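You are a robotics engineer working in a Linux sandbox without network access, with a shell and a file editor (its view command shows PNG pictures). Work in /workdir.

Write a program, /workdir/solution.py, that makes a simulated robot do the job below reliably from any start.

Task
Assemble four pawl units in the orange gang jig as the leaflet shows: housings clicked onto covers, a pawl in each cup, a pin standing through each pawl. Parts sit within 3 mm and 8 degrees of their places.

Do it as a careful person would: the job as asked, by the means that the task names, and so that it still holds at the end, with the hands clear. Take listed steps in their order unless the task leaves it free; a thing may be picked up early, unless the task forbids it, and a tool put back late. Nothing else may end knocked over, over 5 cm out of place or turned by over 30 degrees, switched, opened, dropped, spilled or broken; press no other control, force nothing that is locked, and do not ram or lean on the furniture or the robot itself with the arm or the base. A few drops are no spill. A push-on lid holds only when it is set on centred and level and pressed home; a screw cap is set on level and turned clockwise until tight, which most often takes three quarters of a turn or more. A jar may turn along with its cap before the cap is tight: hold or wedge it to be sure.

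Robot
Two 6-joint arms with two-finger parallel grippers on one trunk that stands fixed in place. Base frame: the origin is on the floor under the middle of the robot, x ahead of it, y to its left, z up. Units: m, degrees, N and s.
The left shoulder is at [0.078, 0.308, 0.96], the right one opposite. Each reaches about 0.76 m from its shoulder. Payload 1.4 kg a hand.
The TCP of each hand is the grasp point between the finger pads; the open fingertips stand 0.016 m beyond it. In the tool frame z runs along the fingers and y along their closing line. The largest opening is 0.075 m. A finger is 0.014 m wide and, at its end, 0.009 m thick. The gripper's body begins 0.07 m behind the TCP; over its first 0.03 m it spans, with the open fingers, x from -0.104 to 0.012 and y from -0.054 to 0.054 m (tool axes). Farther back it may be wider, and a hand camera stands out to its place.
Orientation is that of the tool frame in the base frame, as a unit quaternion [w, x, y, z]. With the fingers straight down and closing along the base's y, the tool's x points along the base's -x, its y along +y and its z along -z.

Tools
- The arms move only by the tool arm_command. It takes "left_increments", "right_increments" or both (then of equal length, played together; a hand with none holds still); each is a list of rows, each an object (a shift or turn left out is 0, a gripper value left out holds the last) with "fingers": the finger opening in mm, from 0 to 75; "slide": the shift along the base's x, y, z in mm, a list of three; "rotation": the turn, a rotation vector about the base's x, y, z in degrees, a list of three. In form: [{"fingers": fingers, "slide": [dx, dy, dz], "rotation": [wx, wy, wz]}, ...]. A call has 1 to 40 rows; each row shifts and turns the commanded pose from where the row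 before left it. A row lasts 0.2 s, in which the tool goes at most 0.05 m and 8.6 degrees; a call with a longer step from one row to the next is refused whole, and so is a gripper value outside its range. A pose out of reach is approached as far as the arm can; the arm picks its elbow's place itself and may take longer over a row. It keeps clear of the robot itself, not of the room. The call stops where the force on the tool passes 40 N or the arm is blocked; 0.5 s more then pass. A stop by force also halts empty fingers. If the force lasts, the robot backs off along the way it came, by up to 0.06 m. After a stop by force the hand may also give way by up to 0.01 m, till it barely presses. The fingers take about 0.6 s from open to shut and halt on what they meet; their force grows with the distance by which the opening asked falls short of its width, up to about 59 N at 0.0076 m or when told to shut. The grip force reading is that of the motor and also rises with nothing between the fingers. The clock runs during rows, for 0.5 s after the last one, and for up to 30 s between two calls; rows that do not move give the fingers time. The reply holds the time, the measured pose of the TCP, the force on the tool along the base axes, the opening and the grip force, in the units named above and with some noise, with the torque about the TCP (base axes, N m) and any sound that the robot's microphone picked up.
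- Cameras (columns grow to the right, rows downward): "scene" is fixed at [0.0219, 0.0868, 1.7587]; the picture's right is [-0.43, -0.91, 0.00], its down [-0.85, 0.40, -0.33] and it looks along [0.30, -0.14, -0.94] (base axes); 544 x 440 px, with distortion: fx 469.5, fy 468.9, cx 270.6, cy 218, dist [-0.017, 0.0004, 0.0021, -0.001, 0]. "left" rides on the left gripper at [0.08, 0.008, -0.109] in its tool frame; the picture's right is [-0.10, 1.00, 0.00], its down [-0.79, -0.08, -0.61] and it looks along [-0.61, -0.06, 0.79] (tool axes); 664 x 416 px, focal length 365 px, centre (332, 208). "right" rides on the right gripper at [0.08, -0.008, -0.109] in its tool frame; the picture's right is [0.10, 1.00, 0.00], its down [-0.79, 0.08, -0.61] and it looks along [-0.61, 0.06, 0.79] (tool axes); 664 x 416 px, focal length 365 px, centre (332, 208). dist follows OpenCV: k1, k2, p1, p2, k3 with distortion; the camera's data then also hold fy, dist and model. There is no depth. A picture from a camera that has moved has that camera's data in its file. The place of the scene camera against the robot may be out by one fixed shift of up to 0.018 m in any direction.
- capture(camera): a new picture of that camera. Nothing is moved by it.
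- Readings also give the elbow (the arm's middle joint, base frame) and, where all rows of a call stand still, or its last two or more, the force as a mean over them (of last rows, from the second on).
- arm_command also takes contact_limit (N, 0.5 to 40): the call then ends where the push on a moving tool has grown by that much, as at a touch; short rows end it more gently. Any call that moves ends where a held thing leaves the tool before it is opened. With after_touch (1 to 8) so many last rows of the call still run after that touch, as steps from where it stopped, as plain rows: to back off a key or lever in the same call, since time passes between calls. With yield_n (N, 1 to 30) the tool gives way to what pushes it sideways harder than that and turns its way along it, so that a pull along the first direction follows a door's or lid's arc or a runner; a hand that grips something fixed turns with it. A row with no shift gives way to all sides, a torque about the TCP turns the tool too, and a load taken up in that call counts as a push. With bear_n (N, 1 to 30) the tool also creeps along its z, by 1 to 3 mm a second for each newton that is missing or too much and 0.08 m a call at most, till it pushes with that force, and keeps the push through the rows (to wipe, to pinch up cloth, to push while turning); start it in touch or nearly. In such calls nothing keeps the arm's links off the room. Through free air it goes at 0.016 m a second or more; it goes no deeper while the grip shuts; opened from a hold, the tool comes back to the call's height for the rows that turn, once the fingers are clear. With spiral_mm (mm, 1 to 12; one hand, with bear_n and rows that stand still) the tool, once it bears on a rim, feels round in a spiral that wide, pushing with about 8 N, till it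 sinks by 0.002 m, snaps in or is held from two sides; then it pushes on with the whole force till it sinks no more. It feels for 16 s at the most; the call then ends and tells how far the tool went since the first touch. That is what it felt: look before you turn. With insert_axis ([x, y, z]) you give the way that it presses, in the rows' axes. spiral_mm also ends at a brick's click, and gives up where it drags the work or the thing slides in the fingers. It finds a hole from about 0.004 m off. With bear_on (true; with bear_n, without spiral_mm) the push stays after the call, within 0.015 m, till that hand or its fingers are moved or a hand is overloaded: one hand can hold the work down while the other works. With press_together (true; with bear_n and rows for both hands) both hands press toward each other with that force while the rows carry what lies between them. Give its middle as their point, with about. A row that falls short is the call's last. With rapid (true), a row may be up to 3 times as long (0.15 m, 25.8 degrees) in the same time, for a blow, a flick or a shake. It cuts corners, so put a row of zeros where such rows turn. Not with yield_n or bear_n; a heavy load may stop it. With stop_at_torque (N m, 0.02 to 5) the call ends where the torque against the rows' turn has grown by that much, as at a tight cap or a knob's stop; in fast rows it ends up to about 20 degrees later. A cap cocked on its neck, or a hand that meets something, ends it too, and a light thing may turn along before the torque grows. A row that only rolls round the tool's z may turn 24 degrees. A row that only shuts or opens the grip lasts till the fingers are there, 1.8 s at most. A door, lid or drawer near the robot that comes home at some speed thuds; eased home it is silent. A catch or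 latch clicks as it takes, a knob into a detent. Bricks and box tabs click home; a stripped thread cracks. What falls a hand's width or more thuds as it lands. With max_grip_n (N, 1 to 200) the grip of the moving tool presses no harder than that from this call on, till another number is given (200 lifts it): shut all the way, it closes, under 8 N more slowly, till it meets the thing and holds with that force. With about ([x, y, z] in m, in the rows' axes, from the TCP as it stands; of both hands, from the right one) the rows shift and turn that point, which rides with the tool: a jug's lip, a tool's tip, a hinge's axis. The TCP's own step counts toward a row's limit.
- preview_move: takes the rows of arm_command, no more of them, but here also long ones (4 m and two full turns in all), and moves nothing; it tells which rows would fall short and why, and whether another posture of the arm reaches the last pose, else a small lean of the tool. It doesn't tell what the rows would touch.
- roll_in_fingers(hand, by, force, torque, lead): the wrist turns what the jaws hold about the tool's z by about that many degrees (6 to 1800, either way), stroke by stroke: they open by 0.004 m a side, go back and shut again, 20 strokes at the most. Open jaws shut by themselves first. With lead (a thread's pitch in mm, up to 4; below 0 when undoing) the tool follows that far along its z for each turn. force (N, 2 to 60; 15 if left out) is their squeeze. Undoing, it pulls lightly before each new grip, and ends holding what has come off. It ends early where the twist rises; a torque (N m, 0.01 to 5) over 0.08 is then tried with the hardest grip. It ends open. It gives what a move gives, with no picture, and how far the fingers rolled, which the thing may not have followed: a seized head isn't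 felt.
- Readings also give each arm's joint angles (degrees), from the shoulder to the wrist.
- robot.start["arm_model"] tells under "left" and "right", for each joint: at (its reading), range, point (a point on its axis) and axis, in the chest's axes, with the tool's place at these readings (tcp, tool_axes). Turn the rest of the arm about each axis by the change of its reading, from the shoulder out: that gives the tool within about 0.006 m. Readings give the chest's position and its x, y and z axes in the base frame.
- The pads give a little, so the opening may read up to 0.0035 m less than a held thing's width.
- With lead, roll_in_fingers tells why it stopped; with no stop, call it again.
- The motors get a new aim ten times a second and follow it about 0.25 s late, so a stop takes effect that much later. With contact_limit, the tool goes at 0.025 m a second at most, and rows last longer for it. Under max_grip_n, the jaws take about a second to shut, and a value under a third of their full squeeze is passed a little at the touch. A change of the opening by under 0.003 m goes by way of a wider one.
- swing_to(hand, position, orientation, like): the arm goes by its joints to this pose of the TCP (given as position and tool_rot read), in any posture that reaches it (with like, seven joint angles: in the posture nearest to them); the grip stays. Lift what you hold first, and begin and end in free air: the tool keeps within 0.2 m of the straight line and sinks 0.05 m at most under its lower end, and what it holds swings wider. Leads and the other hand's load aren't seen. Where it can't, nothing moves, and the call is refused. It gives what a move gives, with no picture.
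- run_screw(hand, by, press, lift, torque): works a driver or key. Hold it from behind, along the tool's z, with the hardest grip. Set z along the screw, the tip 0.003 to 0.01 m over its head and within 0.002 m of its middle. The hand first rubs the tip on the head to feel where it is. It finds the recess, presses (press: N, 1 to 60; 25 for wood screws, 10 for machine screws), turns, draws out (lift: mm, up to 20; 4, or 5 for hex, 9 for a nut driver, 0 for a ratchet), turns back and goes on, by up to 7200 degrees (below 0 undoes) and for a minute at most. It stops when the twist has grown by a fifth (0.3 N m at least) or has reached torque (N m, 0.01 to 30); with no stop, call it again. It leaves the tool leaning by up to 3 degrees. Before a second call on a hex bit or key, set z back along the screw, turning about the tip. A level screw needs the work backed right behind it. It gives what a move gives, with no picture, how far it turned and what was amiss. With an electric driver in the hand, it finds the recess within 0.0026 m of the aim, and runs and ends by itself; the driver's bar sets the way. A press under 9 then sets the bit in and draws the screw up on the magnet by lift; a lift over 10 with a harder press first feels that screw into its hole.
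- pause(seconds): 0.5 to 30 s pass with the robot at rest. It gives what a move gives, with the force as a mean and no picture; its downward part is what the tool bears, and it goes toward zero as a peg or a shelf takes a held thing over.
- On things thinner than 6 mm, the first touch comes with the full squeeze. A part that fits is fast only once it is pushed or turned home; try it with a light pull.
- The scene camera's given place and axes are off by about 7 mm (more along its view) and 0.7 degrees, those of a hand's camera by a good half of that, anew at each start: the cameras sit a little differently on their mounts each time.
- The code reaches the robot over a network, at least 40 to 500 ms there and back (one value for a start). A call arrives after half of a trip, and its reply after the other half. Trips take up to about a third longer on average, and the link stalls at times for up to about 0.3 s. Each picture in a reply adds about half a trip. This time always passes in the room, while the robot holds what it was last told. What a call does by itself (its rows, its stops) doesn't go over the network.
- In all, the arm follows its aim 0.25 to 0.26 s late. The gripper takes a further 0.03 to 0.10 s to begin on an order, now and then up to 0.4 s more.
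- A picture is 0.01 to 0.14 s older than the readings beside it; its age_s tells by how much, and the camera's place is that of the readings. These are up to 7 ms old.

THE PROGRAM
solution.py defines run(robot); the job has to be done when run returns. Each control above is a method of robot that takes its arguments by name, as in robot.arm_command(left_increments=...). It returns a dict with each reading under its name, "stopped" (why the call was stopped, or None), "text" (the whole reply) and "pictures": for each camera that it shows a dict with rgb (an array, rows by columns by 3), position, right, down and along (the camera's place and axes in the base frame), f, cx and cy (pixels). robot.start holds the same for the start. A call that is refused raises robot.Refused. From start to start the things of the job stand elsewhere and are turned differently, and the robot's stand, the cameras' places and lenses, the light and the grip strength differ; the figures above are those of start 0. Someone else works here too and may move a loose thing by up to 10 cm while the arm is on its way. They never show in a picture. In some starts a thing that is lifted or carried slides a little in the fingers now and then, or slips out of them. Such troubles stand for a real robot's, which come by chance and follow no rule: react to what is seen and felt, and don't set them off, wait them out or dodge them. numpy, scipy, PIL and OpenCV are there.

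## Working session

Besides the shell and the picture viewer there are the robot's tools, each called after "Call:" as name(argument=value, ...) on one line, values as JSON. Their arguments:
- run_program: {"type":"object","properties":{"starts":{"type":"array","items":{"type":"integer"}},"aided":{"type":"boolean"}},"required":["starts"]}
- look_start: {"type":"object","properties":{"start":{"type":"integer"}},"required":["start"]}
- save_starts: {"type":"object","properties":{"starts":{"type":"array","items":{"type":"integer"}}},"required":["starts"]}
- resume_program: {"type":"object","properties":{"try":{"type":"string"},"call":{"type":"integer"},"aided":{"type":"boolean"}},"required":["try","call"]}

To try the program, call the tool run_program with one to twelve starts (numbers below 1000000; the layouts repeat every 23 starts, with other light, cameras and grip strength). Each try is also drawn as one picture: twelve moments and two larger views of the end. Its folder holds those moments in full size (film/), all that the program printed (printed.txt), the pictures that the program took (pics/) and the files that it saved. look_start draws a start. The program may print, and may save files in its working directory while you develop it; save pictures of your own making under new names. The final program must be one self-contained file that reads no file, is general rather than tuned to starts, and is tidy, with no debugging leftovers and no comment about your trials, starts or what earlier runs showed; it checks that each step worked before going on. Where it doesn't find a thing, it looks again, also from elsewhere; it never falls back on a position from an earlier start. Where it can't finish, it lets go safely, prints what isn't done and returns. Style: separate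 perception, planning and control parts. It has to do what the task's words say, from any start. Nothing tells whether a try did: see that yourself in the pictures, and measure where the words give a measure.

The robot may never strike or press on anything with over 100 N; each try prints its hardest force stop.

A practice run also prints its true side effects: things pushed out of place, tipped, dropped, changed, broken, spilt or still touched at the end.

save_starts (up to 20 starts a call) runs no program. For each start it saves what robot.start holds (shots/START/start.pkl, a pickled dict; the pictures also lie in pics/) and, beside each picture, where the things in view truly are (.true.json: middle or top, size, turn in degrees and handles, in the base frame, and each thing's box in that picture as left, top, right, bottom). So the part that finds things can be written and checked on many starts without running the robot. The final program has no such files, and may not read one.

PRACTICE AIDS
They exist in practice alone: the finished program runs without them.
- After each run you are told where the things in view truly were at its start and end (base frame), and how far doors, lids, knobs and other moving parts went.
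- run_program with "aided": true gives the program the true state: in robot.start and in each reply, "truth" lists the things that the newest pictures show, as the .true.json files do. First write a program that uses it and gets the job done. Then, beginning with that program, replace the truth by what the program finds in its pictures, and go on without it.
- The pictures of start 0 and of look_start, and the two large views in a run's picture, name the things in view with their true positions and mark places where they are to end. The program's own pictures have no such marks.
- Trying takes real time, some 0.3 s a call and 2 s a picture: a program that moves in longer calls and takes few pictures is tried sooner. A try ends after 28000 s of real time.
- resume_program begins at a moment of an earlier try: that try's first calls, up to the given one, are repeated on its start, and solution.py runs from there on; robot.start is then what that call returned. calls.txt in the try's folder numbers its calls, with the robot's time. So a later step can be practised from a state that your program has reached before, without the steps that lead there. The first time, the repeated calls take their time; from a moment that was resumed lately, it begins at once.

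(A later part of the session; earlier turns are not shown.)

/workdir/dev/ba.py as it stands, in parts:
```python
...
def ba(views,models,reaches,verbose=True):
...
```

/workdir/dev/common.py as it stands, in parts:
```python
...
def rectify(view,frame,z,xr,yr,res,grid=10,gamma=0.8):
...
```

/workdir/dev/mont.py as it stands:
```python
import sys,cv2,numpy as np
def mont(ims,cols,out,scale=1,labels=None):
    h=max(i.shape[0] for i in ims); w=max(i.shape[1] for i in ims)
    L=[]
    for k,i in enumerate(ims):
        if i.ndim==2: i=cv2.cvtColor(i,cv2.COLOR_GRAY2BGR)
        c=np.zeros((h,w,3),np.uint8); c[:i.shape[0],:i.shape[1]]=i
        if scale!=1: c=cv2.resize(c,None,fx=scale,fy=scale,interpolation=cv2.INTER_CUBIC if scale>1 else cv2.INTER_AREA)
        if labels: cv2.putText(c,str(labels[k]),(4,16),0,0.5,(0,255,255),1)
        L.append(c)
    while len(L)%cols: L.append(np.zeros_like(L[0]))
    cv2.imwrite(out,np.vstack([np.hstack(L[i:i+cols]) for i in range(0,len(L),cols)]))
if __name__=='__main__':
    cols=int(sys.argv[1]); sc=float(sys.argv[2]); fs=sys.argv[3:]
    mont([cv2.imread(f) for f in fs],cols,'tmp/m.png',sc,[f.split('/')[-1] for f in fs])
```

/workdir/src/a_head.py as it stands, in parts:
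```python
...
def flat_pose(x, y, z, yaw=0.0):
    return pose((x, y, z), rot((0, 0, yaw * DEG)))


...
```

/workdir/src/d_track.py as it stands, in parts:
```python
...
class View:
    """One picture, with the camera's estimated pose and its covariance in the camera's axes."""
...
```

View /workdir/tmp/a.png

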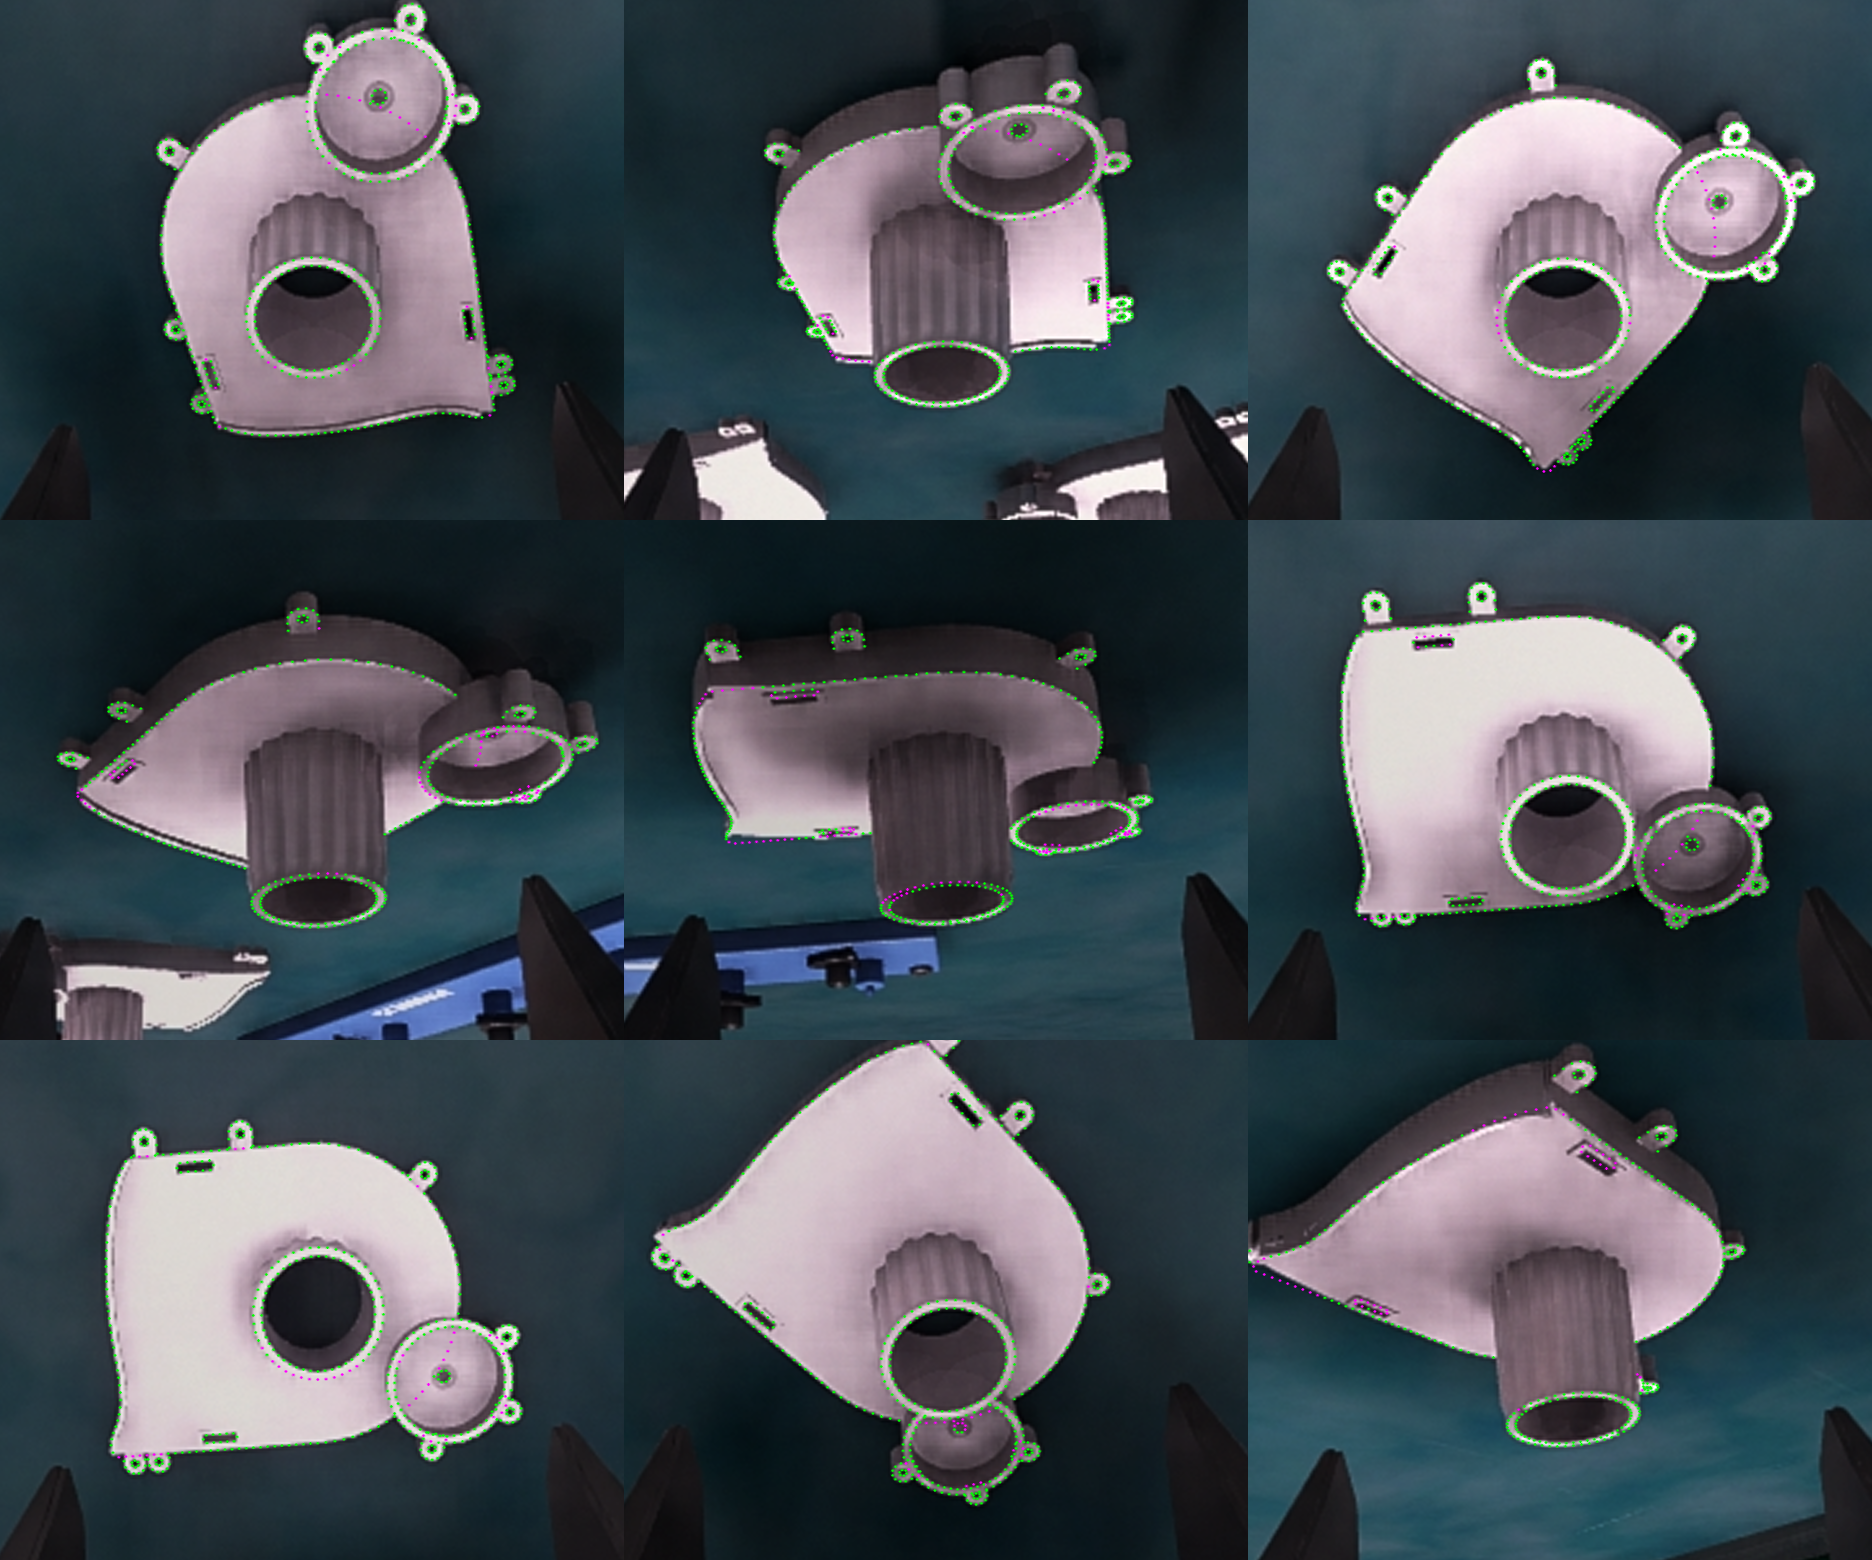

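View /workdir/tmp/b.png

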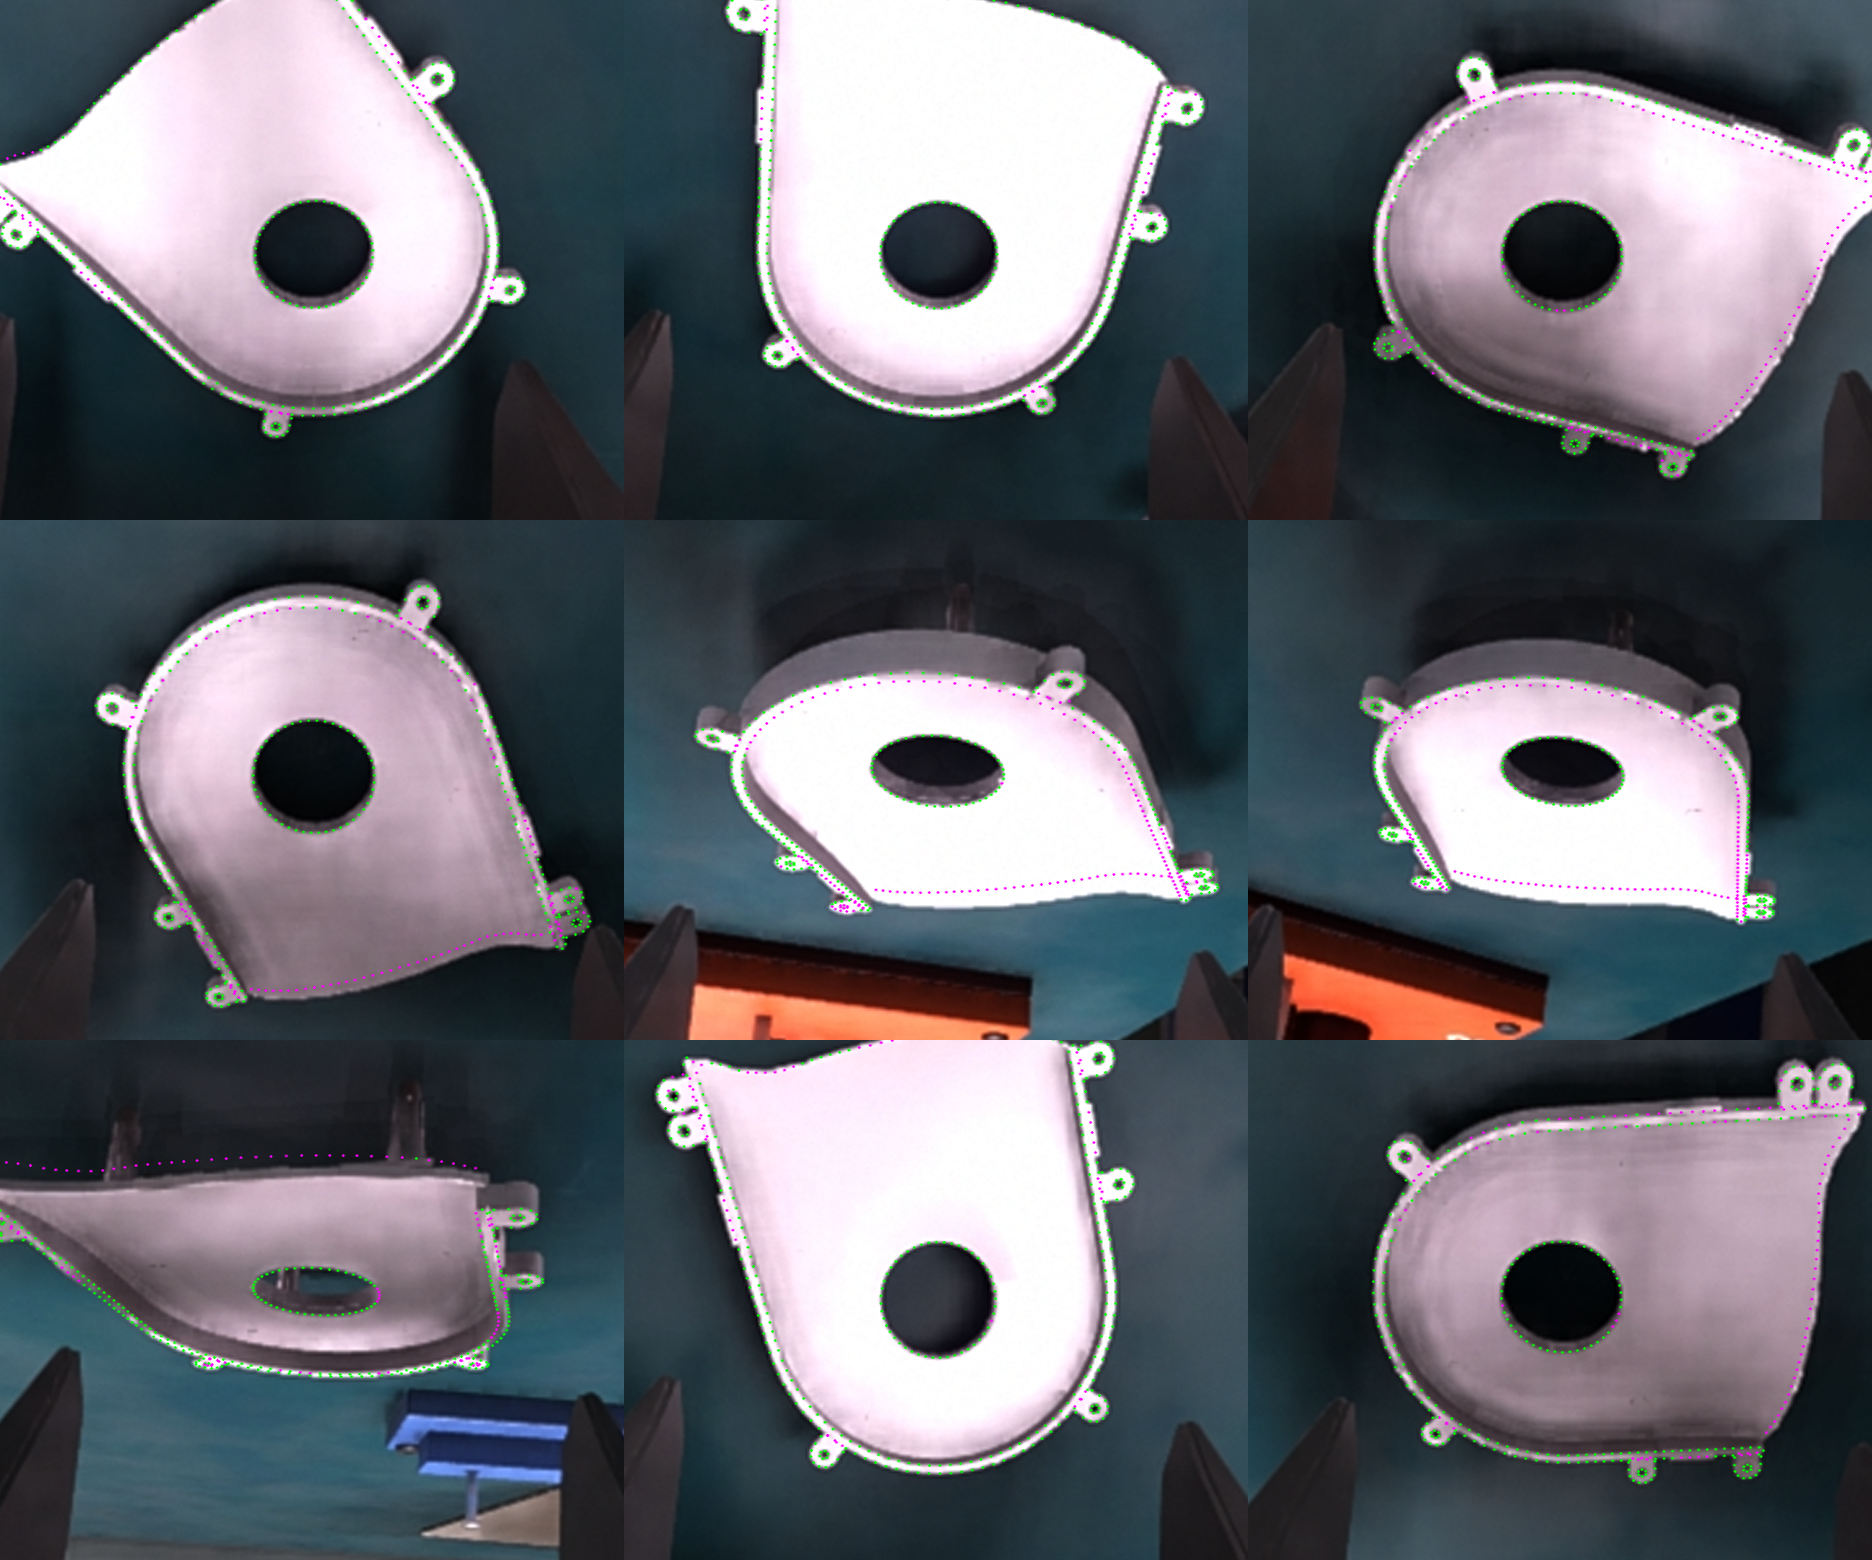

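```bash
cd /workdir && cat > tmp/u7.py <<'E'
exec(open('dev/common.py').read()); exec(open('dev/ba.py').read()); exec(open('dev/models.py').read())
L=pickle.load(open('dev/data1.pkl','rb')); C=pickle.load(open('tmp/cal1.pkl','rb'))
ims=[]
for i in (30,31,33,35):
    v=View(L[i]['pic'],C[i]); ims.append(rectify(v,flat_pose(545,188,740,0),8,(-50,30),(-110,110),0.12,gamma=0.7))
mont(ims[:3],1,'tmp/a.png')
ims=[]
for i in (60,61,63):
    v=View(L[i]['pic'],C[i]); ims.append(rectify(v,flat_pose(545,-250,740,0),8,(-40,40),(-110,110),0.12,gamma=0.7))
mont(ims,1,'tmp/b.png')
E
python tmp/u7.py
```

```text
(no output)
```

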